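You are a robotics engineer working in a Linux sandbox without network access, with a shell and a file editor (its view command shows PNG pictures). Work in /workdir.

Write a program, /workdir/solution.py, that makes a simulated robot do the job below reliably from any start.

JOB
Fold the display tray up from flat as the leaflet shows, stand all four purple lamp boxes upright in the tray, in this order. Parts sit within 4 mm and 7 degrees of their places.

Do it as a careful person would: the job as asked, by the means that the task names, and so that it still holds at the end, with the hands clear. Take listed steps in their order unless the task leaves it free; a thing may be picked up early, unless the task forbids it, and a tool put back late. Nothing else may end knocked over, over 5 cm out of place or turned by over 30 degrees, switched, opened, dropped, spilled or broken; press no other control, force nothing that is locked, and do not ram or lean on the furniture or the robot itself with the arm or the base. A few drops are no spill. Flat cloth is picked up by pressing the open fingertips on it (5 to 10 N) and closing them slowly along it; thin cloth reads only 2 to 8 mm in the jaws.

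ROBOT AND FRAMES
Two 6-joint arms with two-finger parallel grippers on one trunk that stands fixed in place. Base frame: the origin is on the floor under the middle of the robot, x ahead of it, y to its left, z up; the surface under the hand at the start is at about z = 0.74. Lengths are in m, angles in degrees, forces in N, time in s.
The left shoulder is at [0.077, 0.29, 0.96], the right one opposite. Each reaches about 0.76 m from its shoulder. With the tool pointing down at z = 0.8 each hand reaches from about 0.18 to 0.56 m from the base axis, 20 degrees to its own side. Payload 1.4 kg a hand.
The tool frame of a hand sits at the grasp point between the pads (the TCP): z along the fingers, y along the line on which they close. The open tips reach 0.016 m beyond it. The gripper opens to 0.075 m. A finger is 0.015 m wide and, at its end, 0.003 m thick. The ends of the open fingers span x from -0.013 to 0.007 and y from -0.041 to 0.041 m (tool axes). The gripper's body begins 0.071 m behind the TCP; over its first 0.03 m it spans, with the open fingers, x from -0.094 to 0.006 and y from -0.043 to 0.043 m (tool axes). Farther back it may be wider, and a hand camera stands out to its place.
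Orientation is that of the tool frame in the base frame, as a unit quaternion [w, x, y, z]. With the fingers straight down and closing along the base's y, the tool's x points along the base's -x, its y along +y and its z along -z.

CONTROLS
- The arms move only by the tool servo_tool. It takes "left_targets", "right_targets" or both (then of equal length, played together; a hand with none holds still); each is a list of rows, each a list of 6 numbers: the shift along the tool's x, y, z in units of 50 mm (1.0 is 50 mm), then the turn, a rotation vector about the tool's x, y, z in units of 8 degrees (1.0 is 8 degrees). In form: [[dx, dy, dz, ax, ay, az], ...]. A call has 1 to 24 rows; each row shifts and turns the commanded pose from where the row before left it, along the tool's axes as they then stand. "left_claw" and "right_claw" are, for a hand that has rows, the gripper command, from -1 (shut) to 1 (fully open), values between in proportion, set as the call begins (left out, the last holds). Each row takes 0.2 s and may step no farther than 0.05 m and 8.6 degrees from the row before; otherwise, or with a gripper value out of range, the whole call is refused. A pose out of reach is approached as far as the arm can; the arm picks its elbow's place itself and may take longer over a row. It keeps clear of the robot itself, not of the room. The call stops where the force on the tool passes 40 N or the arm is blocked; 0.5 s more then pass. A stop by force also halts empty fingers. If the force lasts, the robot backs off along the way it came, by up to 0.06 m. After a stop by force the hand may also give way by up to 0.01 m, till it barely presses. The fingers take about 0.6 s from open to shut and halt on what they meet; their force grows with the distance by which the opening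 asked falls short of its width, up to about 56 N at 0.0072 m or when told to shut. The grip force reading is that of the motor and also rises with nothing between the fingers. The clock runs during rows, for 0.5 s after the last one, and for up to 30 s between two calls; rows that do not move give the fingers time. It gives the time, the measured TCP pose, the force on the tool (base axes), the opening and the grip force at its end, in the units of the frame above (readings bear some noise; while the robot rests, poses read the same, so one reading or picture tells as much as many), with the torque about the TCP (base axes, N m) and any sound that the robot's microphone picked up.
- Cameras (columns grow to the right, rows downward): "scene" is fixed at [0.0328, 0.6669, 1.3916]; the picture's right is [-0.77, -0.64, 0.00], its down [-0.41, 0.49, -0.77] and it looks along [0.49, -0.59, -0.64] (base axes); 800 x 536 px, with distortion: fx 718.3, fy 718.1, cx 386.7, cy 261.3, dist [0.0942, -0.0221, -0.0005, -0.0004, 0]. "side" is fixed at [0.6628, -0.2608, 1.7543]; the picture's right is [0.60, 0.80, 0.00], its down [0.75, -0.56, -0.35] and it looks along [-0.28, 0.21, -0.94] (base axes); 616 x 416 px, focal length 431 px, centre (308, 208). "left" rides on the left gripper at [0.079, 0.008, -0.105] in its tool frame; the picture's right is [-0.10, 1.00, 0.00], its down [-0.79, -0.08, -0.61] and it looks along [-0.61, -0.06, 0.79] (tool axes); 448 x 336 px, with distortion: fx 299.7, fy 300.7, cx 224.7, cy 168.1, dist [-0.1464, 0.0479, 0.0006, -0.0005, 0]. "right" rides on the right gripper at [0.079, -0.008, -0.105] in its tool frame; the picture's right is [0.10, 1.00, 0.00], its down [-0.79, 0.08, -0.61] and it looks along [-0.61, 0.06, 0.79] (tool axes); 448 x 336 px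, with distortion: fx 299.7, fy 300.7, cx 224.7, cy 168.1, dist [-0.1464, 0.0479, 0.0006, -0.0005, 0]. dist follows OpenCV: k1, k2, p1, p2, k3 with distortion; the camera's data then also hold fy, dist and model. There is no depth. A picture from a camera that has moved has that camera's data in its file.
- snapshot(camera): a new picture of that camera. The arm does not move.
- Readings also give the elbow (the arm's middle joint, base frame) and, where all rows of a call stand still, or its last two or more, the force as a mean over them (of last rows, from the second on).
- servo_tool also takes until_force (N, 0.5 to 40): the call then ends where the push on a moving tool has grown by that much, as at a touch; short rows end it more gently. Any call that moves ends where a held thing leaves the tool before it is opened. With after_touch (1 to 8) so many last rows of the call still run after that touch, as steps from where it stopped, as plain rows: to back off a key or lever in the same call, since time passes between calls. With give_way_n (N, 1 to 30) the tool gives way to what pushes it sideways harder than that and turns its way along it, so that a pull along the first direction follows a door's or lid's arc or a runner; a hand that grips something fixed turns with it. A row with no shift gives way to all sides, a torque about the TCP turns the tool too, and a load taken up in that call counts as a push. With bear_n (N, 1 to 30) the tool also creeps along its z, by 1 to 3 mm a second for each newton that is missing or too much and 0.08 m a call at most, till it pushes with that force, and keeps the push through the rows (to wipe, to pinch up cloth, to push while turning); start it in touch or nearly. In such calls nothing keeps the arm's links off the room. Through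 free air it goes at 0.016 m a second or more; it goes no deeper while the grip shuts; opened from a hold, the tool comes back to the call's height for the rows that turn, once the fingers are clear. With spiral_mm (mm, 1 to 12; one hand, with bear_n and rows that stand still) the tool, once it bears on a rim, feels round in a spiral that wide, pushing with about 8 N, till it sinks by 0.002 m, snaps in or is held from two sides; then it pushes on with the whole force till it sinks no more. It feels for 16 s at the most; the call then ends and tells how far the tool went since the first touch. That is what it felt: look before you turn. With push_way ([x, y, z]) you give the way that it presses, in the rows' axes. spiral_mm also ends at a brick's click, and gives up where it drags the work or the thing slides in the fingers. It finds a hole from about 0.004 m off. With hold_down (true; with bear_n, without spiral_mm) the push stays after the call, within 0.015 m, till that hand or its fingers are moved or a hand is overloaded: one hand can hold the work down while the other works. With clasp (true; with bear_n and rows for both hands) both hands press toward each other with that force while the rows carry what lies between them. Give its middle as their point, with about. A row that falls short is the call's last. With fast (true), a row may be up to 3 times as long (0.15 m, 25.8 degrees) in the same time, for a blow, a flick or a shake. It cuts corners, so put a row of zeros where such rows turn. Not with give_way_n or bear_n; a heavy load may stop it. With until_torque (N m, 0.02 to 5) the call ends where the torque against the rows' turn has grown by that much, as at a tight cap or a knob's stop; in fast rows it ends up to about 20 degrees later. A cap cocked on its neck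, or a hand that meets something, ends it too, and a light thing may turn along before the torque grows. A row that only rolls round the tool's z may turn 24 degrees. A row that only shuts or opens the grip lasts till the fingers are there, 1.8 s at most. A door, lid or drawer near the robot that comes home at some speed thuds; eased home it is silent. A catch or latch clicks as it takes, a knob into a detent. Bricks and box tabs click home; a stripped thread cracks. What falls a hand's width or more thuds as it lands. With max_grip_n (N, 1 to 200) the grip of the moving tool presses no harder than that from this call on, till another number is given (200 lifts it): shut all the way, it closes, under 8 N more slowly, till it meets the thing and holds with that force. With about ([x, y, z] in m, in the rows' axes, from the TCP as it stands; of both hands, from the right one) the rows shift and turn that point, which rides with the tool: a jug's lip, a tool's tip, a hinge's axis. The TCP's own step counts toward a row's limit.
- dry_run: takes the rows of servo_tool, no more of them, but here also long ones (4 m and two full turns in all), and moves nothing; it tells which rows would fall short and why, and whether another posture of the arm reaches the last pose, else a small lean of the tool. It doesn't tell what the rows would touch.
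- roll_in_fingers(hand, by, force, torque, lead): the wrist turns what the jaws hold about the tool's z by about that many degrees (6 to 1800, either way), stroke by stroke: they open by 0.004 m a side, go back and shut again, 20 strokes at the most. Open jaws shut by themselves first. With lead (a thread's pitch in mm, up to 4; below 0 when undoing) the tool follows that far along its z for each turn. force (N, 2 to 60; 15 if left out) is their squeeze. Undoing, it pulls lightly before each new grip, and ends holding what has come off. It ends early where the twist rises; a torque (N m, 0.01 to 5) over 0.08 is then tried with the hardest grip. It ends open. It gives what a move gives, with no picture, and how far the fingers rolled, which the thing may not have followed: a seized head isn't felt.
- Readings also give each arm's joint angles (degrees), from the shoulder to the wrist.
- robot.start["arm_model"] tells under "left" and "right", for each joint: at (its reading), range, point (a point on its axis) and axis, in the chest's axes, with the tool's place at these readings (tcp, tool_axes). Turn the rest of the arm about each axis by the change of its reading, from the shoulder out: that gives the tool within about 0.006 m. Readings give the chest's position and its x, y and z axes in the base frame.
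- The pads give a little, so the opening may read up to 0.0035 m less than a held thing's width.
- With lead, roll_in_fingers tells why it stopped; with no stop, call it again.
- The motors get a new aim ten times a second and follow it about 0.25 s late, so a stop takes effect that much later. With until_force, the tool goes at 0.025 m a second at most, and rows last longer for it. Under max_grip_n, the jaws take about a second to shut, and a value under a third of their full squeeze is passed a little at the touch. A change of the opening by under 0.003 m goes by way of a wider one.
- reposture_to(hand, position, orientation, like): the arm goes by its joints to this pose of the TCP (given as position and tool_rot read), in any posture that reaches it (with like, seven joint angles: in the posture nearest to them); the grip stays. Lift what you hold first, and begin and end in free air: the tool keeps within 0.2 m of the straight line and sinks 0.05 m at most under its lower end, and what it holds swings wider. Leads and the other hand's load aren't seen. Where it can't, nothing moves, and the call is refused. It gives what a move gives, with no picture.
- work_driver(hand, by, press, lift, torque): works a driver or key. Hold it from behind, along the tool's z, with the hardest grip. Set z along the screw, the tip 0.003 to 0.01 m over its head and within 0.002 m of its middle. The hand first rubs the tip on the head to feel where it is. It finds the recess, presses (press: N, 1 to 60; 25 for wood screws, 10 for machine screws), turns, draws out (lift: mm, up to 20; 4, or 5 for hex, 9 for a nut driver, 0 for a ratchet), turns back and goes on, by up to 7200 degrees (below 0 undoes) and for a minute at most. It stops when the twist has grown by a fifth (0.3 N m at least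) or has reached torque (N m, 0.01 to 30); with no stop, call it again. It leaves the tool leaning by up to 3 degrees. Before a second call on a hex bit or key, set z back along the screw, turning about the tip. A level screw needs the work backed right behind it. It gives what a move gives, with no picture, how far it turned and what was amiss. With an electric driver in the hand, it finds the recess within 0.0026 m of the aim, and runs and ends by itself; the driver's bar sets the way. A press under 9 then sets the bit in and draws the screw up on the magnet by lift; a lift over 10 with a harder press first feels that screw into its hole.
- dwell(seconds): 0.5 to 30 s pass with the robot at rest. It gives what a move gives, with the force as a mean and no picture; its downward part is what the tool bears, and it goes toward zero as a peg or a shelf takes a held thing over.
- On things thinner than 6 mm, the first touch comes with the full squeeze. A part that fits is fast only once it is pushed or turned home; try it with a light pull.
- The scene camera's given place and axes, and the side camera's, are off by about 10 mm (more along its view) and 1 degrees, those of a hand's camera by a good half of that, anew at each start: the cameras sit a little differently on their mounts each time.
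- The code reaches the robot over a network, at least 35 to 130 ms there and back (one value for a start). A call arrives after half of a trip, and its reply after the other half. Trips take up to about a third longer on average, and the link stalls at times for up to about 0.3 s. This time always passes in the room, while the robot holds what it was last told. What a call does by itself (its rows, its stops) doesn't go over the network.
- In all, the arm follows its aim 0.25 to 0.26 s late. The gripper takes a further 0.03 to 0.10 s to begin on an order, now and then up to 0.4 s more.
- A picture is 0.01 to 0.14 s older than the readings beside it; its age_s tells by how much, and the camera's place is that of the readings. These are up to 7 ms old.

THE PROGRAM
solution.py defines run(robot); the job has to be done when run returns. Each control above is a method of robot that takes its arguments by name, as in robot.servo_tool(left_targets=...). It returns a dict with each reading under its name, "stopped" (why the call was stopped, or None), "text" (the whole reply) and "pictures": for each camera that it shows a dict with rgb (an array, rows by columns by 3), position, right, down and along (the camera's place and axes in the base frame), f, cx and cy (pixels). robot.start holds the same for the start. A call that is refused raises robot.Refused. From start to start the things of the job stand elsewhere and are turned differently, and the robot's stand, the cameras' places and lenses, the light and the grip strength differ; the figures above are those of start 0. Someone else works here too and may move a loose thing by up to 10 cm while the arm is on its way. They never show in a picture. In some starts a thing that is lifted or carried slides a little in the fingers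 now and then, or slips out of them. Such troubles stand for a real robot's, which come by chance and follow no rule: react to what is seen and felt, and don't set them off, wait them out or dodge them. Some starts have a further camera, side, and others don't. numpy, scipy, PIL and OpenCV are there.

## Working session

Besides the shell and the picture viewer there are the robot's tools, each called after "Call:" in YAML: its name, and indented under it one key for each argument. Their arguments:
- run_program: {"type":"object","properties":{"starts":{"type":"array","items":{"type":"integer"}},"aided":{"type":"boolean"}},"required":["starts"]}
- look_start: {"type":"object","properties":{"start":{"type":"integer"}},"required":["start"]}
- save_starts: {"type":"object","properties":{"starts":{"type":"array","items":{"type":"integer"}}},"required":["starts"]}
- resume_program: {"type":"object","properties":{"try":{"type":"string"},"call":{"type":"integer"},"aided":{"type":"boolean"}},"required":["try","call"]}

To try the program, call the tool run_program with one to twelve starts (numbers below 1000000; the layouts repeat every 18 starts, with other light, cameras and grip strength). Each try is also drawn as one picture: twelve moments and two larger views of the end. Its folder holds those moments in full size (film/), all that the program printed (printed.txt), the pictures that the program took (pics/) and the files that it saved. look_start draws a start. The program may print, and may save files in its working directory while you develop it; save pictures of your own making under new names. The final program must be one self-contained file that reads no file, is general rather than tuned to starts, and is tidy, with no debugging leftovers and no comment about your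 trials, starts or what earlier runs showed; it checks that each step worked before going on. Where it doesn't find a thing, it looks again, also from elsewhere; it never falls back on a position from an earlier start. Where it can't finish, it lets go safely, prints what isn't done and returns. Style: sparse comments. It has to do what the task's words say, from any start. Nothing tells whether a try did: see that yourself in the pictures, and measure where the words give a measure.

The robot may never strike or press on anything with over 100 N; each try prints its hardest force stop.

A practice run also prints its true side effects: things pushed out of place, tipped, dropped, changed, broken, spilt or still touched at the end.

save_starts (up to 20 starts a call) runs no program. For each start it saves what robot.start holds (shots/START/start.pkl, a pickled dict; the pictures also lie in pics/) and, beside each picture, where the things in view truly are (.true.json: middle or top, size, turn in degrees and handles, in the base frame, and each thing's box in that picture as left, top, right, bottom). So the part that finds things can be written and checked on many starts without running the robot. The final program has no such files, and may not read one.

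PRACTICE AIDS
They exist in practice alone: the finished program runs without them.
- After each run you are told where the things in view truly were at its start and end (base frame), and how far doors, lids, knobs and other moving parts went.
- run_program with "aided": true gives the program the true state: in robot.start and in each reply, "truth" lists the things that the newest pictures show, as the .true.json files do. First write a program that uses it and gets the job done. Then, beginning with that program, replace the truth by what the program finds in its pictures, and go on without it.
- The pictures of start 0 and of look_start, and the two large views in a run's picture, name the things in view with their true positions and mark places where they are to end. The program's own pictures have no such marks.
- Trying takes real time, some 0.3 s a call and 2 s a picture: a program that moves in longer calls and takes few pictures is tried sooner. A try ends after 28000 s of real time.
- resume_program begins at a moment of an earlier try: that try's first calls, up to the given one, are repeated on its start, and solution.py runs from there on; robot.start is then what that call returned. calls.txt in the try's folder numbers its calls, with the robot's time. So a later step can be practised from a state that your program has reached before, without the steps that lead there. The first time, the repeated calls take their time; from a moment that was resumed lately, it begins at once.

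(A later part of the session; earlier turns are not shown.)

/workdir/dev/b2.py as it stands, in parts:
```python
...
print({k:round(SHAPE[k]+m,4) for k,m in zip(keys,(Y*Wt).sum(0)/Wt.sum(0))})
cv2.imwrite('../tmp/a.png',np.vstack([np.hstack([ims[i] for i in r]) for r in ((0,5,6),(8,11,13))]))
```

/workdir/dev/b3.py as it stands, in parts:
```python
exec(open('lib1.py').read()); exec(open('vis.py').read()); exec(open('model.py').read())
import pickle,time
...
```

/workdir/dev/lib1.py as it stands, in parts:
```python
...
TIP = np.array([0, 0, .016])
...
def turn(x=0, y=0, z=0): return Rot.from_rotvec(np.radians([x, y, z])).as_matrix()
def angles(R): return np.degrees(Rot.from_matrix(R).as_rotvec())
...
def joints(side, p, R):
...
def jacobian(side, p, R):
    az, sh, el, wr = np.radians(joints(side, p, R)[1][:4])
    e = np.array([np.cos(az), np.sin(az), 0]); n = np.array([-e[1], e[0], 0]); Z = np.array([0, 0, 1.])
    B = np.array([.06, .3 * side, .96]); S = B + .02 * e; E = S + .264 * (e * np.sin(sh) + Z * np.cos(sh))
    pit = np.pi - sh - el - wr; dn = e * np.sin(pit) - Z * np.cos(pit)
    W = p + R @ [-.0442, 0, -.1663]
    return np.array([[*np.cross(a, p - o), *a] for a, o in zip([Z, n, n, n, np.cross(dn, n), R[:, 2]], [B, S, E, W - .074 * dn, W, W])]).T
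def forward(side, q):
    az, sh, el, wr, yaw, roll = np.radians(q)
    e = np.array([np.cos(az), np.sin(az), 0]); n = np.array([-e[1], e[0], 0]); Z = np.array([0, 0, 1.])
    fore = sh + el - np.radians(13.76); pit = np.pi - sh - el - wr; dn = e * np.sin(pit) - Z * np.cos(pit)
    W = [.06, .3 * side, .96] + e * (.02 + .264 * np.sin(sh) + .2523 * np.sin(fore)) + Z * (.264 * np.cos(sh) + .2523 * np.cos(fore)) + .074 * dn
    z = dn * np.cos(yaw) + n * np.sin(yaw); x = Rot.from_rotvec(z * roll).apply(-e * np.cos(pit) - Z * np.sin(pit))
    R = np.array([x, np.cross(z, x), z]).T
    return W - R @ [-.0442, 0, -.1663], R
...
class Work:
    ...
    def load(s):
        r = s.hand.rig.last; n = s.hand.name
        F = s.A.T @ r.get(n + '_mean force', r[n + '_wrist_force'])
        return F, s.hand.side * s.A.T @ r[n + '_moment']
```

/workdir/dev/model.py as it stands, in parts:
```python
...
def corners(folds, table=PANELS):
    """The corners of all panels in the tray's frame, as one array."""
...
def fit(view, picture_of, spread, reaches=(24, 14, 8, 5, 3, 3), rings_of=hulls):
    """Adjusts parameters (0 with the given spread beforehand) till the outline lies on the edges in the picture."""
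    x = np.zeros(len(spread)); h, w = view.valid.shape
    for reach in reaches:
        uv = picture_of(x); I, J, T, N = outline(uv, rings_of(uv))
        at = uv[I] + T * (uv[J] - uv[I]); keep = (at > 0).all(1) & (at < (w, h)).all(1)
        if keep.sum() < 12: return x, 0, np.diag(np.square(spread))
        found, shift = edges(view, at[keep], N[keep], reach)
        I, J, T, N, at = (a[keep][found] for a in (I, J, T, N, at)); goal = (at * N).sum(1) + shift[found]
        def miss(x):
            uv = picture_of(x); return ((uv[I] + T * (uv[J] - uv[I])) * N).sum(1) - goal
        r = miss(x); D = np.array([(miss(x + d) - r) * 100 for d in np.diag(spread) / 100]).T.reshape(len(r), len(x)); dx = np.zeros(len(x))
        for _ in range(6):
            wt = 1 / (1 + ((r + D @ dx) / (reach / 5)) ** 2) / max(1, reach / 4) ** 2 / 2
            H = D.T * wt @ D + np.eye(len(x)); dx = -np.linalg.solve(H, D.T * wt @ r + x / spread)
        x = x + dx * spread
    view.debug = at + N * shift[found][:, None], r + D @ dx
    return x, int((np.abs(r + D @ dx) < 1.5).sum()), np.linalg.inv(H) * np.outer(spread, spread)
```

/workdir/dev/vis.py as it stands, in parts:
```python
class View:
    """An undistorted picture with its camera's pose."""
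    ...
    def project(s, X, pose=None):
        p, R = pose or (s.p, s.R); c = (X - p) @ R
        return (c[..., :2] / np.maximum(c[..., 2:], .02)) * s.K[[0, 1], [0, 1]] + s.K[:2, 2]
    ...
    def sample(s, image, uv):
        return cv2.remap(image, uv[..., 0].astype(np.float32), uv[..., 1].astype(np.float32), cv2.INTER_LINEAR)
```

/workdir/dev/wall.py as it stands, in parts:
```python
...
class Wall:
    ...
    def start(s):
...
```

```bash
cd /workdir/dev; python3 - <<'E'
s=open('model.py').read()
a=s.index("SHAPE = "); b=s.index("\n",a)
s=s[:a]+"SHAPE = dict(wall=.0994, ear=.1647, earx=.0969, ch1=.1389, ch2=.0816, outer=.0479, oy=.1795, top=.0436, inner=.0407, iy=.237)"+s[b:]
s=s.replace("goal = (at * N).sum(1) + shift[found]","goal = (at * N).sum(1) + shift[found] - .4")
open('model.py','w').write(s)
E
cat >> vis.py <<'E'
def fingertips(views, expected):
    """The two fingertips in pictures taken with the same opening: what is dark in all of them."""
    light = np.max([cv2.GaussianBlur(v.rgb[..., 1] / np.percentile(v.rgb[..., 1], 75), (0, 0), .6) for v in views], 0)
    tips = []
    for u, v in np.round(expected).astype(int):
        patch = cv2.resize(light[v - 45:v + 60, u - 45:u + 45], None, fx=4, fy=4, interpolation=cv2.INTER_LINEAR)
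        dark = patch < (np.percentile(patch, 4) + np.median(patch[:40])) / 2
        n, labels, stats, _ = cv2.connectedComponentsWithStats(dark.astype(np.uint8))
        rows, cols = np.nonzero(labels == 1 + stats[1:, 4].argmax()); top = np.sort(rows)[30]
        tips.append([u - 45 + (cols[rows < top + 16].mean() - 1.5) / 4, v - 45 + (top - 1.5) / 4])
    return np.array(tips)
E
cat > b4.py <<'E'
exec(open('lib1.py').read()); exec(open('vis.py').read()); exec(open('model.py').read())
import pickle
from scipy.optimize import least_squares
old=pickle.load(open('../tmp/poses.pkl','rb')); out={}
for st in (14,16,17):
    D=pickle.load(open('../runs/036_start%d/data.pkl'%st,'rb')); t=D['truth']['']; A=turn(z=t['yaw']+90); o=np.array([*t['centre'][:2],.74]); C=corners({})@A.T+o
    for h in ('left','right'):
        S=[(i,s,View(s['pic'])) for i,s in enumerate(D['shots']) if s['hand']==h]; op=[e for e in S if e[1]['width']>.07]
        _,s,v=op[0]; p,R=s['pose']; w=np.mean([e[1]['width'] for e in op])
        T=np.array([[.007,k*(w/2+.0015),.016] for k in (-1,1)]); ex=v.project(p+T@R.T)
        tips=[fingertips([e[2] for e in op[a:a+4]],ex) for a in (0,4,8)]; tp=fingertips([e[2] for e in op],ex)
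        f=least_squares(lambda x:np.r_[(v.project(p+T@R.T,(v.p+R@x[:3],v.R@turn(z=x[3])))-tp).ravel(),x[3]/.6*.5],np.zeros(4),x_scale=[.001]*3+[1])
        print(st,h,'spread',np.ptp(tips,axis=0).ravel().round(1),'mount',(f.x[:3]*1000).round(1),f.x[3].round(2),f.fun.round(1)[:4])
        mp=np.mean([e[1]['pose'][1].T@(e[2].p-e[1]['pose'][0]) for e in S],0)+f.x[:3]; mR=R.T@v.R@turn(z=f.x[3]); rows=[]
        for i,s,v in S:
            p0=old[st,i][0]; x,n,cov=fit(v,lambda x:v.project(C,(p0[0]+x[:3],turn(*x[3:6])@p0[1])),np.array([.03]*3+[5]*3),(14,8,5,3,3))
            cp,cR=p0[0]+x[:3],turn(*x[3:6])@p0[1]; tR=cR@mR.T; tp_=cp-tR@mp; p,R=s['pose']
            rows.append(dict(cp=cp,cR=cR,cov=cov,n=n,pose=(p,R),aim=s['aim'],mp=mp,mR=mR,true=(tp_,tR)))
            if st==16 and h=='left' or st==17 and h=='right': print('  ',i,n,((tp_+tR@TIP-p-R@TIP)*1000).round(1),angles(tR@R.T).round(1),'tool',angles(R.T@tR).round(1),'sd',(np.sqrt(np.diag(cov))[3:]).round(1),joints(1 if h=='left' else -1,p,R)[1].round())
        out[st,h]=rows
pickle.dump(out,open('../tmp/cal.pkl','wb'))
E
python3 b4.py
```

```text
14 left spread [0.3 0.5 0.3 0.2] mount [-0.6 -3.4  6.4] -0.29 [ 0.   0.1 -0.  -0.1]
14 right spread [0.  0.2 0.  1. ] mount [ 8.3 -2.2 -1.1] 0.02 [ 0. -0. -0.  0.]
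16 left spread [40.  22.   0.7  1.5] mount [-4.5 -3.3 17.1] 0.25 [-0.  -0.1  0.   0.1]
   0 77 [4.1 4.4 3.8] [ 1.7  2.7 -2.1] tool [-1.3  3.   2.1] sd [1.6 1.5 0.9] [-23.  29.  83.  69.   0. -13.]
   1 78 [3.1 4.8 3.9] [ 1.5  2.7 -2.4] tool [-1.1  2.9  2.4] sd [1.6 1.5 0.9] [-23.  29.  82.  69.   0. -13.]
   2 78 [3.7 3.6 4.5] [ 1.8  2.9 -2.2] tool [-1.3  3.2  2.2] sd [1.6 1.5 0.9] [-23.  29.  83.  68.   0. -13.]
   3 109 [3.2 6.1 2.3] [ 1.5  2.6 -2.3] tool [-1.1  2.8  2.3] sd [0.2 0.6 0.1] [-24.  25.  98.  57.   0. -14.]
   4 85 [3.2 1.6 2.8] [ 0.3  1.8 -2.4] tool [0.1 2.6 1.4] sd [0.6 1.1 0.3] [ -2.  31.  92.  60. -24.   9.]
   5 102 [ 4.3 -0.1  1.9] [-0.4  0.7 -2.2] tool [0.5 2.  1.1] sd [0.4 0.5 0.2] [  3.  38.  90.  64. -43.  18.]
   6 182 [5.3 6.1 1.3] [ 1.2  1.6 -2.6] tool [-1.4  2.   2.1] sd [0.2 0.3 0.1] [-32.  38.  65.  86. -10. -21.]
   7 129 [3.4 3.9 1. ] [ 1.6  2.2 -2.5] tool [0.8 2.6 2.6] sd [0.3 0.5 0.1] [-28.  28.  80.  73.   1.  26.]
   8 123 [2.6 4.3 0.4] [ 1.9  2.1 -2.4] tool [2.3 1.6 2.5] sd [0.1 0.3 0.1] [-30.  25.  99.  58.   1.  69.]
   9 121 [1.7 4.  0.1] [ 2.   1.7 -2.6] tool [2.3 1.7 2.2] sd [0.1 0.4 0.1] [-29.  33.  85.  59.  -8.  71.]
   10 94 [ 2.8  6.8 -0.7] [ 2.   1.5 -2.3] tool [2.5 1.7 1.6] sd [0.3 0.8 0.1] [-29.  11. 116.  48. -18.  70.]
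   11 91 [ 0.6  1.3 -0.5] [ 1.2  1.2 -2.3] tool [2.4 1.  1.1] sd [0.3 0.6 0.2] [-16.  19. 108.  49. -34.  83.]
   12 115 [6.3 4.2 1.7] [ 2.5  1.8 -2.3] tool [1.3 2.2 2.9] sd [0.2 0.5 0.1] [-45.  38.  67.  87.  15.  53.]
   13 110 [ 5.   8.7 -3.8] [ 4.1  1.2 -1.9] tool [1.8 2.4 3.6] sd [0.2 0.5 0.1] [-52.  16. 118.  23.  19.  53.]
   14 125 [2.8 4.1 0.4] [ 2.   2.  -2.5] tool [2.2 1.6 2.6] sd [0.1 0.3 0.1] [-30.  23. 100.  57.   1.  70.]
   15 77 [3.7 2.4 3.9] [ 1.9  2.9 -2.3] tool [-1.3  3.2  2.3] sd [1.6 1.4 0.9] [-24.  29.  83.  68.   0. -13.]
16 right spread [ 0.3  0.2 33.4 13.2] mount [ 5.7 -8.9 -9.2] 0.49 [ 0.  -0.1 -0.   0.1]
17 left spread [0.2 1.2 0.5 0.8] mount [-9.7 -5.4 11.9] 0.33 [-0.  -0.1  0.   0.1]
17 right spread [ 0.1  1.  15.7 22.8] mount [-8.1 -3.2 19.8] 0.45 [ 0.  -0.1 -0.   0.1]
   16 78 [5.2 3.8 4.7] [-2.2 -0.6  0.7] tool [ 2.2 -0.7 -0.7] sd [1.6 1.6 1. ] [23. 25. 88. 66.  0. 25.]
   17 79 [5.1 3.5 3.9] [-2.3 -0.7  0.7] tool [ 2.2 -0.8 -0.7] sd [1.6 1.6 1. ] [23. 25. 88. 67.  0. 25.]
   18 78 [5.  3.9 4.4] [-2.2 -0.6  0.8] tool [ 2.2 -0.7 -0.8] sd [1.7 1.6 1. ] [23. 25. 88. 67.  0. 26.]
   19 97 [3.1 0.1 3. ] [-1.3 -1.5  1.3] tool [ 1.3 -1.6 -1.3] sd [0.4 0.7 0.3] [ 24.  22. 102.  56.   0.  27.]
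   20 82 [ 0.3 -2.2  0.5] [-2.2 -1.6  1.4] tool [ 2. -1. -2.] sd [0.4 1.3 0.3] [  0.  21. 108.  49.  25.   4.]
   21 99 [-1.2 -1.7 -3. ] [-2.1 -2.1  1.5] tool [ 2.  -0.5 -2.6] sd [0.3 0.5 0.2] [ -5.  25. 110.  46.  44.  -3.]
   22 174 [ 3.3  3.1 -1.9] [-1.  -2.3  1.8] tool [ 1.3 -2.3 -1.6] sd [0.2 0.3 0.1] [32. 39. 63. 88. 11. 34.]
   23 112 [2.4 4.2 1.6] [-1.3 -2.   1.5] tool [ 2.3 -0.6 -1.5] sd [0.2 0.5 0.1] [ 28.  26.  83.  71.  -0. -14.]
   24 125 [2.6 2.9 2.9] [-1.1 -2.3  1.3] tool [ 2.4  0.9 -1.3] sd [0.1 0.3 0.1] [ 31.  24. 100.  56.  -0. -56.]
   25 109 [1.2 5.6 2.8] [-1.3 -2.6  1.4] tool [ 2.4  1.2 -1.8] sd [0.3 0.5 0.1] [ 28.  32.  87.  57.   8. -58.]
   26 103 [2.8 3.1 2.9] [-1.4 -2.9  0.9] tool [ 2.5  1.2 -1.8] sd [0.3 0.8 0.1] [ 32.  10. 118.  41.  16. -53.]
   27 94 [1.1 1.8 2. ] [-1.7 -2.6  0.7] tool [ 1.9  1.6 -2.1] sd [0.3 0.6 0.2] [ 17.  12. 118.  37.  32. -66.]
   28 131 [2.5 6.9 1.5] [-0.5 -2.6  1.7] tool [ 3.   0.3 -0.9] sd [0.2 0.5 0.1] [ 42.  39.  64.  87. -10. -44.]
   29 92 [-0.6  5.7  5. ] [-1.  -2.4  0.7] tool [ 2.4  0.4 -1.1] sd [0.3 0.5 0.2] [ 52.  23. 109.  31. -24. -39.]
   30 124 [2.  4.5 3. ] [-1.1 -2.5  1.5] tool [ 2.6  0.9 -1.5] sd [0.1 0.3 0.1] [ 31.  23. 101.  56.  -0. -56.]
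   31 77 [4.5 4.8 3.8] [-2.1 -0.7  1.1] tool [ 2.1 -0.8 -1.1] sd [1.5 1.5 1. ] [23. 26. 88. 67. -0. 26.]
```

```bash
cd /workdir/dev; cat > b5.py <<'E'
exec(open('lib1.py').read())
import pickle
from scipy.optimize import least_squares
cal=pickle.load(open('../tmp/cal.pkl','rb')); keys=list(cal)
def feats(side,r):
    p,R=r['pose']; q=joints(side,p,R)[1]; J=jacobian(side,p,R)
    c=p+R@[-.04,0,-.11]; g=J.T@np.r_[[0,0,-1],np.cross(c-p,[0,0,-1])]
    lag=joints(side,*r['aim'])[1]-q
    return q,g,np.sin(np.radians(q[1])),np.sin(np.radians(q[1]+q[2]-13.76)),np.tanh(lag/.15)
for k in keys:
    for r in cal[k]: r['f']=feats(1 if k[1]=='left' else -1,r); r['L']=np.linalg.cholesky(np.linalg.inv(r['cov']*.3+np.diag([.0004]*3+[.1]*3)**2)).T
def resid(x,use,tip=False):
    out=[]; sh=x[:14]*use; T=[]
    for n,k in enumerate(keys):
        y=x[14+n*12:26+n*12]; ty=x[14+72+3*(n//2):][:3]; side=1 if k[1]=='left' else -1
        for r in cal[k]:
            q,g,s1,s2,b=r['f']; dq=y[:6]+sh[:6]*g*10+sh[6:12]*b+[0,sh[12]*s1,sh[13]*s2,0,0,0]
            p,R=forward(side,q+dq); p0,R0=forward(side,q); p=p+r['pose'][0]-p0
            p=turn(z=ty[2])@(p-[.38,0,0])+[.38+ty[0]/1000,ty[1]/1000,0]; R=turn(z=ty[2])@R
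            cp,cR=p+R@(r['mp']+y[6:9]/1000),R@r['mR']@turn(*y[9:12])
            out.append(r['L']@np.r_[cp-r['cp'],angles(cR@r['cR'].T)])
            if r['cov'][3,3]<.2: T.append(np.r_[(p+R@TIP-r['true'][0]-r['true'][1]@TIP)*1000,angles(R@r['true'][1].T)])
        out.append(y/([3]*6+[1.5]*3+[.6]*3))
        if n%2==0: out.append(ty/[.4,.4,.3])
    return np.array(T) if tip else np.concatenate(out+[x[:14]/5])
for name,use in (('offsets',np.zeros(14)),('grav',np.r_[np.ones(6),np.zeros(6),1,1]),('all',np.ones(14))):
    f=least_squares(resid,np.zeros(14+72+9),args=(use,),loss='soft_l1',max_nfev=6); T=resid(f.x,use,True)
    print(name,'cost %.0f'%f.cost,'tip rms',T.std(0).round(2),'mean',T.mean(0).round(2),'shared',f.x[:14].round(2))
    if name!='grav': print(f.x[14:86].reshape(6,12).round(1))
E
time python3 b5.py
```

```text
offsets cost 723 tip rms [2.41 1.91 1.56 0.67 0.99 0.33] mean [-0.06  0.23 -0.13 -0.18  0.32  0.11] shared [0. 0. 0. 0. 0. 0. 0. 0. 0. 0. 0. 0. 0. 0.]
[[-0.4 -0.2 -0.1  0.3  1.2  0.4 -0.2 -0.  -0.1  0.2  0.2  0.6]
 [-0.4 -0.1  0.1  0.3  0.1  0.7 -0.2  0.1 -0.1 -0.4 -0.1  0.7]
 [ 0.1 -0.1  0.2  1.   0.9  0.9 -0.   0.1 -0.1  0.3 -0.5  0.5]
 [ 0.1 -0.3 -0.1 -0.5  0.5 -0.2  0.1 -0.  -0.  -0.6 -0.1 -0.2]
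 [-0.3 -0.1 -0.2 -0.6  0.4 -0.3 -0.1 -0.1 -0.  -0.5  0.5  0.2]
 [ 0.6 -0.3 -0.3 -0.3 -1.2 -0.2 -0.1  0.  -0.1  0.3 -0.3 -0.6]]
grav cost 941 tip rms [2.65 2.08 1.95 0.78 1.05 0.38] mean [ 0.24 -0.15 -1.28 -0.28  0.5   0.16] shared [ 0.    0.   -0.03  0.26  0.15 -0.    0.   -0.   -0.   -0.   -0.    0.    0.14 -0.07]
all cost 1005 tip rms [2.65 2.1  1.91 0.77 1.03 0.38] mean [-0.15 -0.22 -1.78 -0.27  0.6   0.16] shared [ 0.    0.02 -0.02  0.2   0.09 -0.   -0.14 -0.05 -0.01 -0.06 -0.1  -0.04  0.12 -0.04]
[[-0.1 -0.   0.1  0.3  0.8  0.4 -0.   0.1 -0.1  0.3  0.3  0.6]
 [-0.5  0.2  0.2  0.1  0.2  0.6 -0.1  0.  -0.  -0.3 -0.1  0.6]
 [-0.   0.1  0.3  0.7  0.6  0.7  0.1  0.1 -0.1  0.4 -0.3  0.5]
 [ 0.1 -0.1 -0.2 -0.3  0.4  0.1 -0.   0.   0.  -0.5  0.   0.1]
 [-0.2 -0.1 -0.2 -0.4  0.2 -0.1 -0.1 -0.   0.  -0.4  0.4  0.2]
 [ 0.2 -0.1 -0.3 -0.2 -0.8 -0.4 -0.1 -0.  -0.   0.  -0.2 -0.6]]
real	0m29.865s
user	0m31.218s
sys	0m0.043s
```

```bash
cd /workdir/dev; python3 - <<'E'
s=open('b5.py').read()
a=s.index("for name,use in")
s=s[:a]+'''x0=np.zeros(95); r0=resid(x0,np.ones(14)); Jm=np.array([(resid(x0+d,np.ones(14))-r0)/.05 for d in np.eye(95)*.05]).T
for name,use in (('offsets',np.zeros(14)),('grav',np.r_[np.ones(6),np.zeros(6),1,1]),('back',np.r_[np.zeros(6),np.ones(6),0,0]),('all',np.ones(14))):
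    x=x0.copy(); m=np.r_[use,np.ones(81)]>0
    for it in range(6):
        r=resid(x,use); w=1/np.sqrt(1+(r/2)**2) if it else r*0+1
        x[m]-=np.linalg.lstsq(Jm[:,m]*w[:,None],r*w,rcond=None)[0]
    T=resid(x,use,True)
    print(name,'cost %.0f'%(resid(x,use)**2).sum(),len(r),'tip rms',T.std(0).round(2),'mean',T.mean(0).round(2),'shared',x[:14].round(2))
    if name in('offsets','all'): print(x[14:86].reshape(6,12).round(1),x[86:].round(1))
'''
open('b5.py','w').write(s)
E
time python3 b5.py
```

```text
offsets cost 1754 671 tip rms [1.21 1.78 1.28 0.42 0.4  0.24] mean [-0.48  0.01 -1.59 -0.02  0.25  0.01] shared [0. 0. 0. 0. 0. 0. 0. 0. 0. 0. 0. 0. 0. 0.]
[[-0.5  0.1 -0.3  0.3  1.5  0.8 -1.7 -0.5 -1.9  0.4  0.1  0.4]
 [-0.6 -0.2  0.5  0.3  0.4  1.6 -1.8  0.  -1.  -0.1  0.   0.1]
 [ 1.6  0.1  0.1  2.2  0.5  1.9 -2.8 -0.4 -0.7  0.3 -0.3  0. ]
 [ 0.8  0.   0.2 -1.7  1.   0.2 -0.2  0.9 -2.3 -0.2 -0.2 -0.7]
 [-0.2 -0.6  0.9 -2.2  0.7 -0.7 -1.2 -0.4 -1.2 -0.3  0.4  0.4]
 [ 0.6 -0.2  0.2 -1.5 -1.8 -0.5 -2.   0.5 -2.2  0.4 -0.2 -0.3]] [ 1.1 -0.2 -0.1  1.  -9.  -2.  -5.   0.1  0.1]
grav cost 1938 671 tip rms [1.09 1.56 0.93 0.44 0.44 0.26] mean [-0.53  0.11 -0.56 -0.01  0.25 -0.  ] shared [ 0.    1.09 -1.1   1.47 -0.28 -3.22  0.    0.    0.    0.    0.    0.   -2.66  0.55]
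back cost 1775 671 tip rms [1.09 1.46 1.2  0.41 0.42 0.27] mean [-0.11  0.02 -2.06 -0.03  0.25  0.  ] shared [ 0.    0.    0.    0.    0.    0.   -0.11 -0.04 -0.01 -0.04  0.12  0.    0.    0.  ]
all cost 1887 671 tip rms [0.99 1.23 0.91 0.42 0.46 0.29] mean [-0.14  0.08 -1.02 -0.    0.28  0.  ] shared [ 0.    0.93 -1.03  1.43 -0.06 -4.91 -0.1  -0.03 -0.01 -0.01  0.11  0.02 -2.33  0.62]
[[-0.3 -2.   1.2  0.5  1.4  0.9 -1.5 -0.8 -1.7  0.5  0.1  0.5]
 [-0.7 -2.4  2.1  0.4  0.4  1.7 -1.5  0.  -1.  -0.   0.   0.1]
 [ 1.9 -2.2  2.   2.3  0.5  2.  -2.3 -0.5 -0.9  0.3 -0.2  0.1]
 [ 1.  -1.7  0.9 -1.1  1.1  0.3  0.6  0.9 -1.3 -0.2 -0.3 -0.9]
 [-0.1 -2.2  1.5 -1.6  0.8 -0.7 -0.1 -0.5 -0.7 -0.4  0.4  0.5]
 [ 0.5 -1.9  0.9 -1.  -1.9 -0.7 -1.2  0.4 -1.3  0.4 -0.2 -0.3]] [  0.5  -0.3  -0.   -0.  -11.2  -2.2  -8.1   0.3   0.1]
real	0m3.113s
user	0m3.960s
sys	0m0.076s
```

```bash
cd /workdir/dev; cat > b6.py <<'E'
exec(open('lib1.py').read()); exec(open('vis.py').read()); exec(open('model.py').read())
import pickle,json,glob
ims=[]
for st in [0,1,2,3,4,5,7,8,9,10,11,12,13,14,15,16,17]:
    s=pickle.load(open('../shots/%d/start.pkl'%st,'rb')); th={}
    for f in glob.glob('../shots/%d/pics/*.true.json'%st):
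        for t in json.load(open(f))['things']: th[t['name'],tuple(t['centre'])]=t
    X,Y=np.meshgrid(np.arange(.95,0,-.004),np.arange(.75,-.75,-.004),indexing='ij'); G=np.stack([X,Y,X*0+.74],-1)
    v=View(s['pictures']['side']); im=v.sample(v.rgb,v.project(G)); g=v.sample(v.green,v.project(G))>.2
    v=View(s['pictures']['scene']); im2=v.sample(v.rgb,v.project(G)); g2=v.sample(v.green,v.project(G))>.2
    im=np.where((g2&~g|(im.sum(-1)==0))[...,None],im2,im).astype(np.uint8)[...,::-1].copy()
    px=lambda x,y:(int((.75-y)/.004),int((.95-x)/.004))
    for (n,c),t in th.items():
        if n=='purple lamp box': cv2.circle(im,px(*c[:2]),9,(255,0,255),2)
        if n=='leaflet': cv2.circle(im,px(*c[:2]),4,(0,0,255),-1); print(st,c,t.get('size'),t.get('yaw'),end='; ')
    for x in (.37,.55): cv2.line(im,px(x,.5),px(x,-.5),(0,255,255),1)
    cv2.putText(im,str(st),(4,18),0,.7,(0,255,255),2); ims.append(im)
ims+=[ims[0]*0]*3
cv2.imwrite('../tmp/a.png',np.vstack([np.hstack(ims[i:i+5]) for i in range(0,20,5)]))
E
python3 b6.py
```

```text
(no output)
```

View /workdir/tmp/a.png

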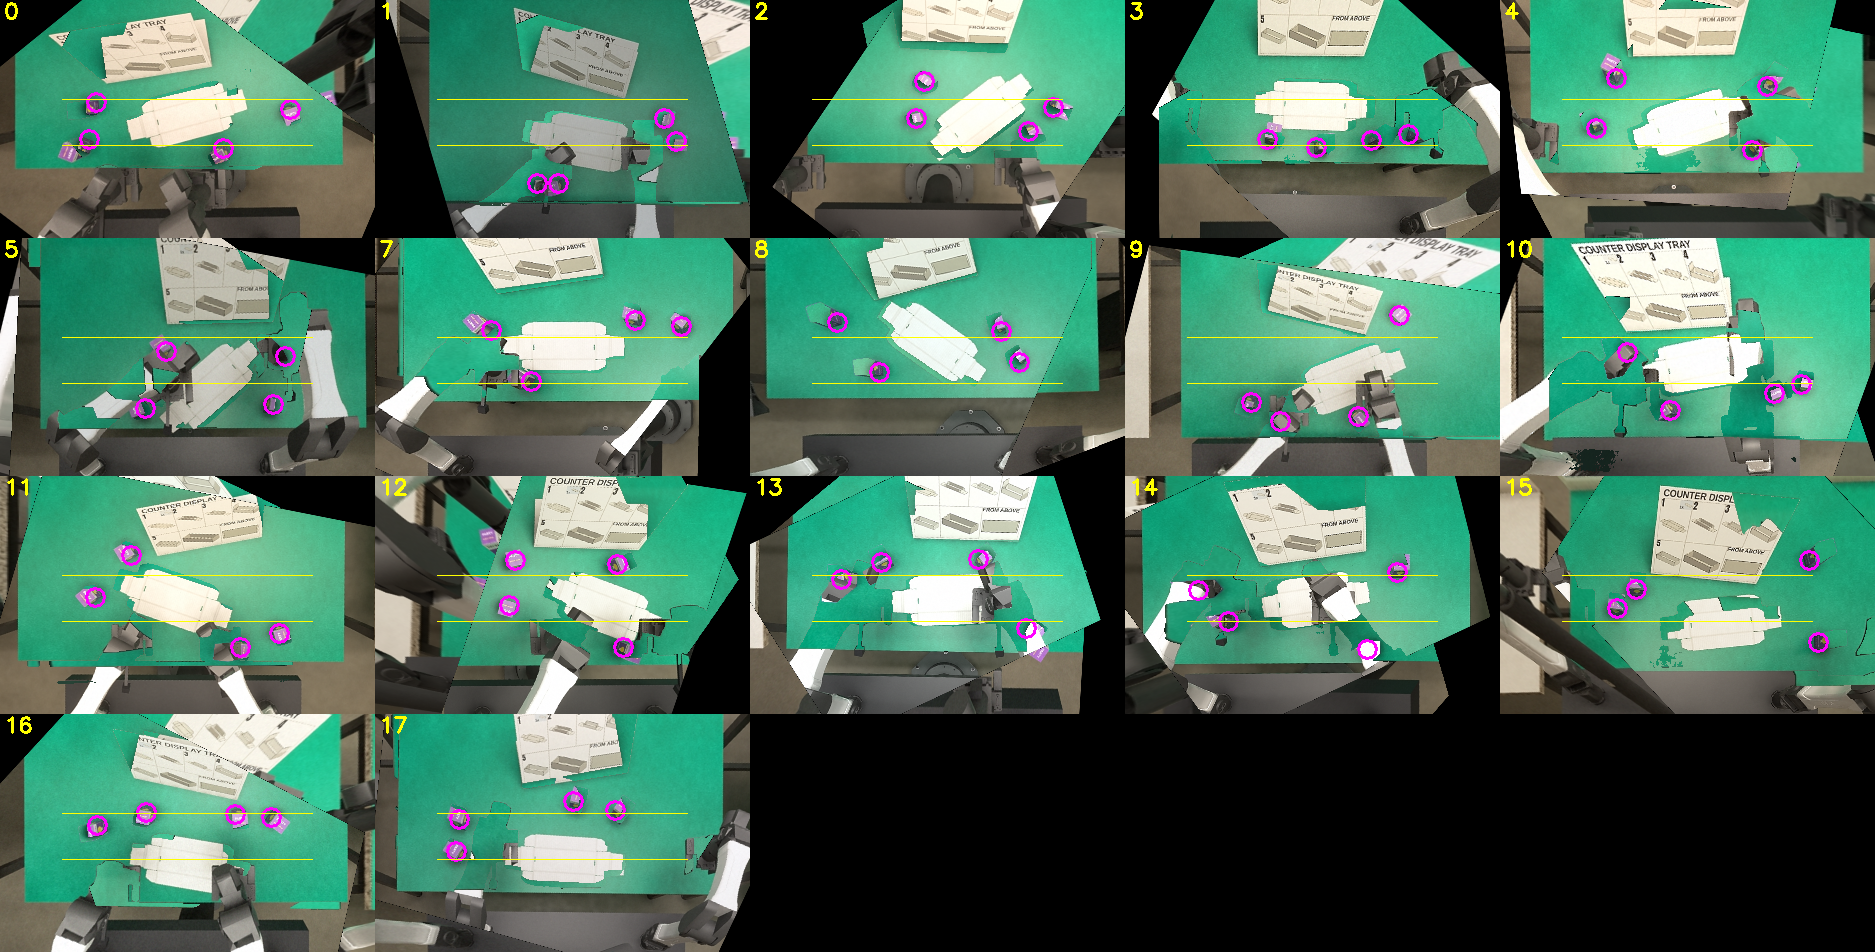

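```bash
cd /workdir/dev; ls -la; wc -l *.py; cat lib1.py
```

```text
total 136
drwxr-xr-x 2 agent agent 4096 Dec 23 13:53 .
drwxr-xr-x 8 agent agent 4096 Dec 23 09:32 ..
-rw-r--r-- 1 agent agent  481 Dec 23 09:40 a1.py
-rw-r--r-- 1 agent agent 1834 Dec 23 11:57 a2.py
-rw-r--r-- 1 agent agent  632 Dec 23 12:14 a3.py
-rw-r--r-- 1 agent agent  729 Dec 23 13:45 a4.py
-rw-r--r-- 1 agent agent  637 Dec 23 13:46 b1.py
-rw-r--r-- 1 agent agent 1828 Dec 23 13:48 b2.py
-rw-r--r-- 1 agent agent 1806 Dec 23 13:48 b3.py
-rw-r--r-- 1 agent agent 1895 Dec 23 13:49 b4.py
-rw-r--r-- 1 agent agent 2191 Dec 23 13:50 b5.py
-rw-r--r-- 1 agent agent 1318 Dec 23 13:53 b6.py
-rw-r--r-- 1 agent agent 1566 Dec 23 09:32 e1.py
-rw-r--r-- 1 agent agent 1433 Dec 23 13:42 e10.py
-rw-r--r-- 1 agent agent 1617 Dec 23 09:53 e2.py
-rw-r--r-- 1 agent agent  898 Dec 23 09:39 e3.py
-rw-r--r-- 1 agent agent 1889 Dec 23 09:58 e4.py
-rw-r--r-- 1 agent agent 2789 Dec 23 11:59 e5.py
-rw-r--r-- 1 agent agent 2727 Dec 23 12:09 e6.py
-rw-r--r-- 1 agent agent  337 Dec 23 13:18 e7.py
-rw-r--r-- 1 agent agent 2237 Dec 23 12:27 e8.py
-rw-r--r-- 1 agent agent 1205 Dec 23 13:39 e9.py
-rw-r--r-- 1 agent agent 3838 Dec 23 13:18 ends.py
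-rw-r--r-- 1 agent agent 5349 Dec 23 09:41 lib0.py
-rw-r--r-- 1 agent agent 7695 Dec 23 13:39 lib1.py
-rw-r--r-- 1 agent agent 5402 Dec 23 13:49 model.py
-rw-r--r-- 1 agent agent  763 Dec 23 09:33 mont.py
-rwxr-xr-x 1 agent agent  240 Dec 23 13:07 show.sh
-rw-r--r-- 1 agent agent 2351 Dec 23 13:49 vis.py
-rw-r--r-- 1 agent agent 4346 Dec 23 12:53 wall.py
   10 a1.py
   26 a2.py
   11 a3.py
    9 a4.py
   14 b1.py
   27 b2.py
   26 b3.py
   21 b4.py
   34 b5.py
   19 b6.py
   26 e1.py
   18 e10.py
   28 e2.py
   15 e3.py
   33 e4.py
   47 e5.py
   47 e6.py
    8 e7.py
   38 e8.py
   19 e9.py
   53 ends.py
   97 lib0.py
  123 lib1.py
   75 model.py
   15 mont.py
   35 vis.py
   72 wall.py
  946 total
import numpy as np, cv2
from scipy.spatial.transform import Rotation as Rot
np.set_printoptions(precision=4, suppress=True, linewidth=200)
TABLE = 0.74
TIP = np.array([0, 0, .016])
FLIP = np.diag([1., -1, 1])
STIFF = np.array([80, 80, 80, 10, 10, 10.])
def turn(x=0, y=0, z=0): return Rot.from_rotvec(np.radians([x, y, z])).as_matrix()
def angles(R): return np.degrees(Rot.from_matrix(R).as_rotvec())
def down(yaw=0): return turn(z=yaw) @ np.diag([-1., 1, -1])
def joints(side, p, R):
    W = p + R @ [-.0442, 0, -.1663] - [.06, .3 * side, .96]
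    az = np.arctan2(W[1], W[0]); e = np.array([np.cos(az), np.sin(az), 0]); n = np.array([-e[1], e[0], 0])
    z = R[:, 2]; pit = np.arctan2(z @ e, -z[2])
    r, h = W @ e - .02 - .074 * np.sin(pit), W[2] + .074 * np.cos(pit)
    d, a, b = np.hypot(r, h), .264, .2523
    sh = 90 - np.degrees(np.arctan2(h, r) + np.arccos(np.clip((a * a + d * d - b * b) / (2 * a * d), -1, 1)))
    el = 193.76 - np.degrees(np.arccos(np.clip((a * a + b * b - d * d) / (2 * a * b), -1, 1)))
    x0 = -(e * np.cos(pit) + np.array([0, 0, np.sin(pit)]))
    roll = np.arctan2(np.cross(x0, R[:, 0]) @ z, x0 @ R[:, 0])
    return d, np.array([np.degrees(az), sh, el, 180 - np.degrees(pit) - sh - el, np.degrees(np.arcsin(z @ n)), np.degrees(roll)])
def jacobian(side, p, R):
    az, sh, el, wr = np.radians(joints(side, p, R)[1][:4])
    e = np.array([np.cos(az), np.sin(az), 0]); n = np.array([-e[1], e[0], 0]); Z = np.array([0, 0, 1.])
    B = np.array([.06, .3 * side, .96]); S = B + .02 * e; E = S + .264 * (e * np.sin(sh) + Z * np.cos(sh))
    pit = np.pi - sh - el - wr; dn = e * np.sin(pit) - Z * np.cos(pit)
    W = p + R @ [-.0442, 0, -.1663]
    return np.array([[*np.cross(a, p - o), *a] for a, o in zip([Z, n, n, n, np.cross(dn, n), R[:, 2]], [B, S, E, W - .074 * dn, W, W])]).T
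def forward(side, q):
    az, sh, el, wr, yaw, roll = np.radians(q)
    e = np.array([np.cos(az), np.sin(az), 0]); n = np.array([-e[1], e[0], 0]); Z = np.array([0, 0, 1.])
    fore = sh + el - np.radians(13.76); pit = np.pi - sh - el - wr; dn = e * np.sin(pit) - Z * np.cos(pit)
    W = [.06, .3 * side, .96] + e * (.02 + .264 * np.sin(sh) + .2523 * np.sin(fore)) + Z * (.264 * np.cos(sh) + .2523 * np.cos(fore)) + .074 * dn
    z = dn * np.cos(yaw) + n * np.sin(yaw); x = Rot.from_rotvec(z * roll).apply(-e * np.cos(pit) - Z * np.sin(pit))
    R = np.array([x, np.cross(z, x), z]).T
    return W - R @ [-.0442, 0, -.1663], R
def P(*a): print(*a, file=open('log.txt', 'a'))
class Rig:
    def __init__(s, robot):
        s.robot, s.last = robot, robot.start
        s.left, s.right = Hand(s, 'left', 1), Hand(s, 'right', -1)
        s.seen = {}; s.calls = 0; s.note(robot.start)
    def note(s, r):
        for x in r.get('truth') or []:
            if x['name'].startswith('display'): s.seen[x['name'][13:]] = x
    def take(s, reply):
        s.last = reply; s.note(reply); s.calls += 1
        short = [k for k in reply if 'as far as' in k or 'short' in k]
        for k in reply:
            if k != 't' and not any(w in k for w in ('stopped','text','position','tool_rot','wrist_force','mean force','_moment','grip_width','gripper_force','joint angles','elbow','allow a turn','chest','truth','pictures','stops so far')): P('  EXTRA', k, reply[k], [(joints(h.side, *h.aim)[1].round(1), reply[h.name + '_joint angles']) for h in (s.left, s.right) if h.name in k])
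        if reply['stopped']: P('  STOP', reply['stopped'])
        return short
    def play(s, ways, claws={}, step=.04, swing=8, **kw):
        rows = {h: h.rows(w, step, swing) for h, w in ways.items()}
        n = max(map(len, rows.values()))
        for i in range(0, n, 24):
            args = {h.name + '_targets': (r + [[0.] * 6] * n)[i:min(i + 24, n)] for h, r in rows.items()}
            args.update({h.name + '_claw': float(np.clip(w / .0375 - 1, -1, 1)) for h, w in claws.items()})
            short = s.take(s.robot.servo_tool(**args, **kw))
            if short or s.last['stopped']:
                for h in (s.left, s.right) if s.last['stopped'] else rows: h.aim = h.pose
                return False
        return True
    def dwell(s, t): s.take(s.robot.dwell(seconds=t))
    def snap(s, c):
        r = s.robot.snapshot(camera=c); s.calls += 1; s.note(r); return r['pictures'][c]
    def state(s):
        t = s.seen['']
        return ' '.join('%s=%.0f' % (''.join(w[0] for w in k.split()), x['now']) for k, x in sorted(s.seen.items()) if k and abs(x['now']) > 1.5) + ' T%s' % [*t['centre'][:2], round((t['yaw'] + 180) % 180 - 90), t['tilt']]
    def tray(s):
        t = s.seen['']; return np.array([*t['centre'][:2], TABLE]), (t['yaw'] + 180) % 180 - 90
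class Hand:
    def __init__(s, rig, name, side):
        s.rig, s.name, s.side = rig, name, side; s.aim = s.pose
    @property
    def pose(s):
        w, *v = s.rig.last[s.name + '_tool_rot']
        return np.array(s.rig.last[s.name + '_position'], float), Rot.from_quat([*v, w]).as_matrix()
    @property
    def width(s): return s.rig.last[s.name + '_grip_width']
    @property
    def squeeze(s): return s.rig.last[s.name + '_gripper_force']
    def rows(s, way, step, swing):
        p, R = s.aim; out = []
        for q, Q in way:
            w = angles(R.T @ Q)
            n = max(1, int(np.ceil(max(np.linalg.norm(q - p) / step, np.linalg.norm(w) / swing))))
            d = (q - p) / n
            for _ in range(n):
                out.append([float(x) for x in (*(R.T @ d / .05), *(w / n / 8))]); R = R @ turn(*w / n); p = p + d
        s.aim = p, R
        return out
    def go(s, *way, width=None, wait=0, **kw):
        way = list(way) or [s.aim]
        return s.rig.play({s: way + way[-1:] * wait}, {} if width is None else {s: width}, **kw)
    def rebase(s, pose):
        q = Rot.from_matrix(pose[1]).as_quat()
        s.rig.take(s.rig.robot.reposture_to(hand=s.name, position=[float(x) for x in pose[0]], orientation=[float(x) for x in (q[3], *q[:3])])); s.aim = pose
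class Work:
    """A hand in the tray's frame, mirrored for the right hand."""
    def __init__(s, hand, origin, yaw):
        s.hand, s.origin = hand, np.array(origin, float)
        s.M = FLIP if hand.side < 0 else np.eye(3); s.A = turn(z=yaw) @ s.M
    def at(s, point, R, force=(0, 0, 0), off=TIP):
        R = s.A @ R @ s.M; arm = R @ s.M @ off; p = s.origin + s.A @ np.array(point, float) - arm; F = s.A @ np.array(force, float)
        d, q = joints(s.hand.side, p, R)
        if d > .514 or abs(q[3]) > 87 or abs(q[5]) > 117: P('  REACH', point, d, q.round())
        return forward(s.hand.side, q + np.degrees(jacobian(s.hand.side, p, R).T @ np.r_[F, np.cross(arm, F)] / STIFF))
    def hover(s, point, R, width=None, **kw):
        pose = s.at(point, R); s.hand.go(pose, width=width, **kw); s.hand.rebase(pose)
    def point(s, off=TIP):
        p, R = s.hand.pose; return s.A.T @ (p + R @ s.M @ off - s.origin)
    def rot(s): return s.A.T @ s.hand.pose[1] @ s.M
    def felt(s):
        h = s.hand; p, R = h.pose; J = jacobian(h.side, p, R); Jt = J[:3] + np.cross(J[3:].T, R @ TIP).T
        w = 1 / np.array([.4, .7, .5, .06, .06, .06])
        return s.A.T @ np.linalg.lstsq(Jt.T * w[:, None], np.radians(joints(h.side, *h.aim)[1] - joints(h.side, p, R)[1]) * STIFF * w, rcond=None)[0]
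    def rep(s, tag, *more):
        P('%d/%.0f' % (s.hand.rig.calls, s.hand.rig.last['t']), tag, s.hand.name[0], (s.point() * 1000).round(1), 'F', s.felt().round().astype(int), 'w %.1f/%.0f' % (s.hand.width * 1000, s.hand.squeeze), *more, s.hand.rig.state())
    def load(s):
        r = s.hand.rig.last; n = s.hand.name
        F = s.A.T @ r.get(n + '_mean force', r[n + '_wrist_force'])
        return F, s.hand.side * s.A.T @ r[n + '_moment']
```

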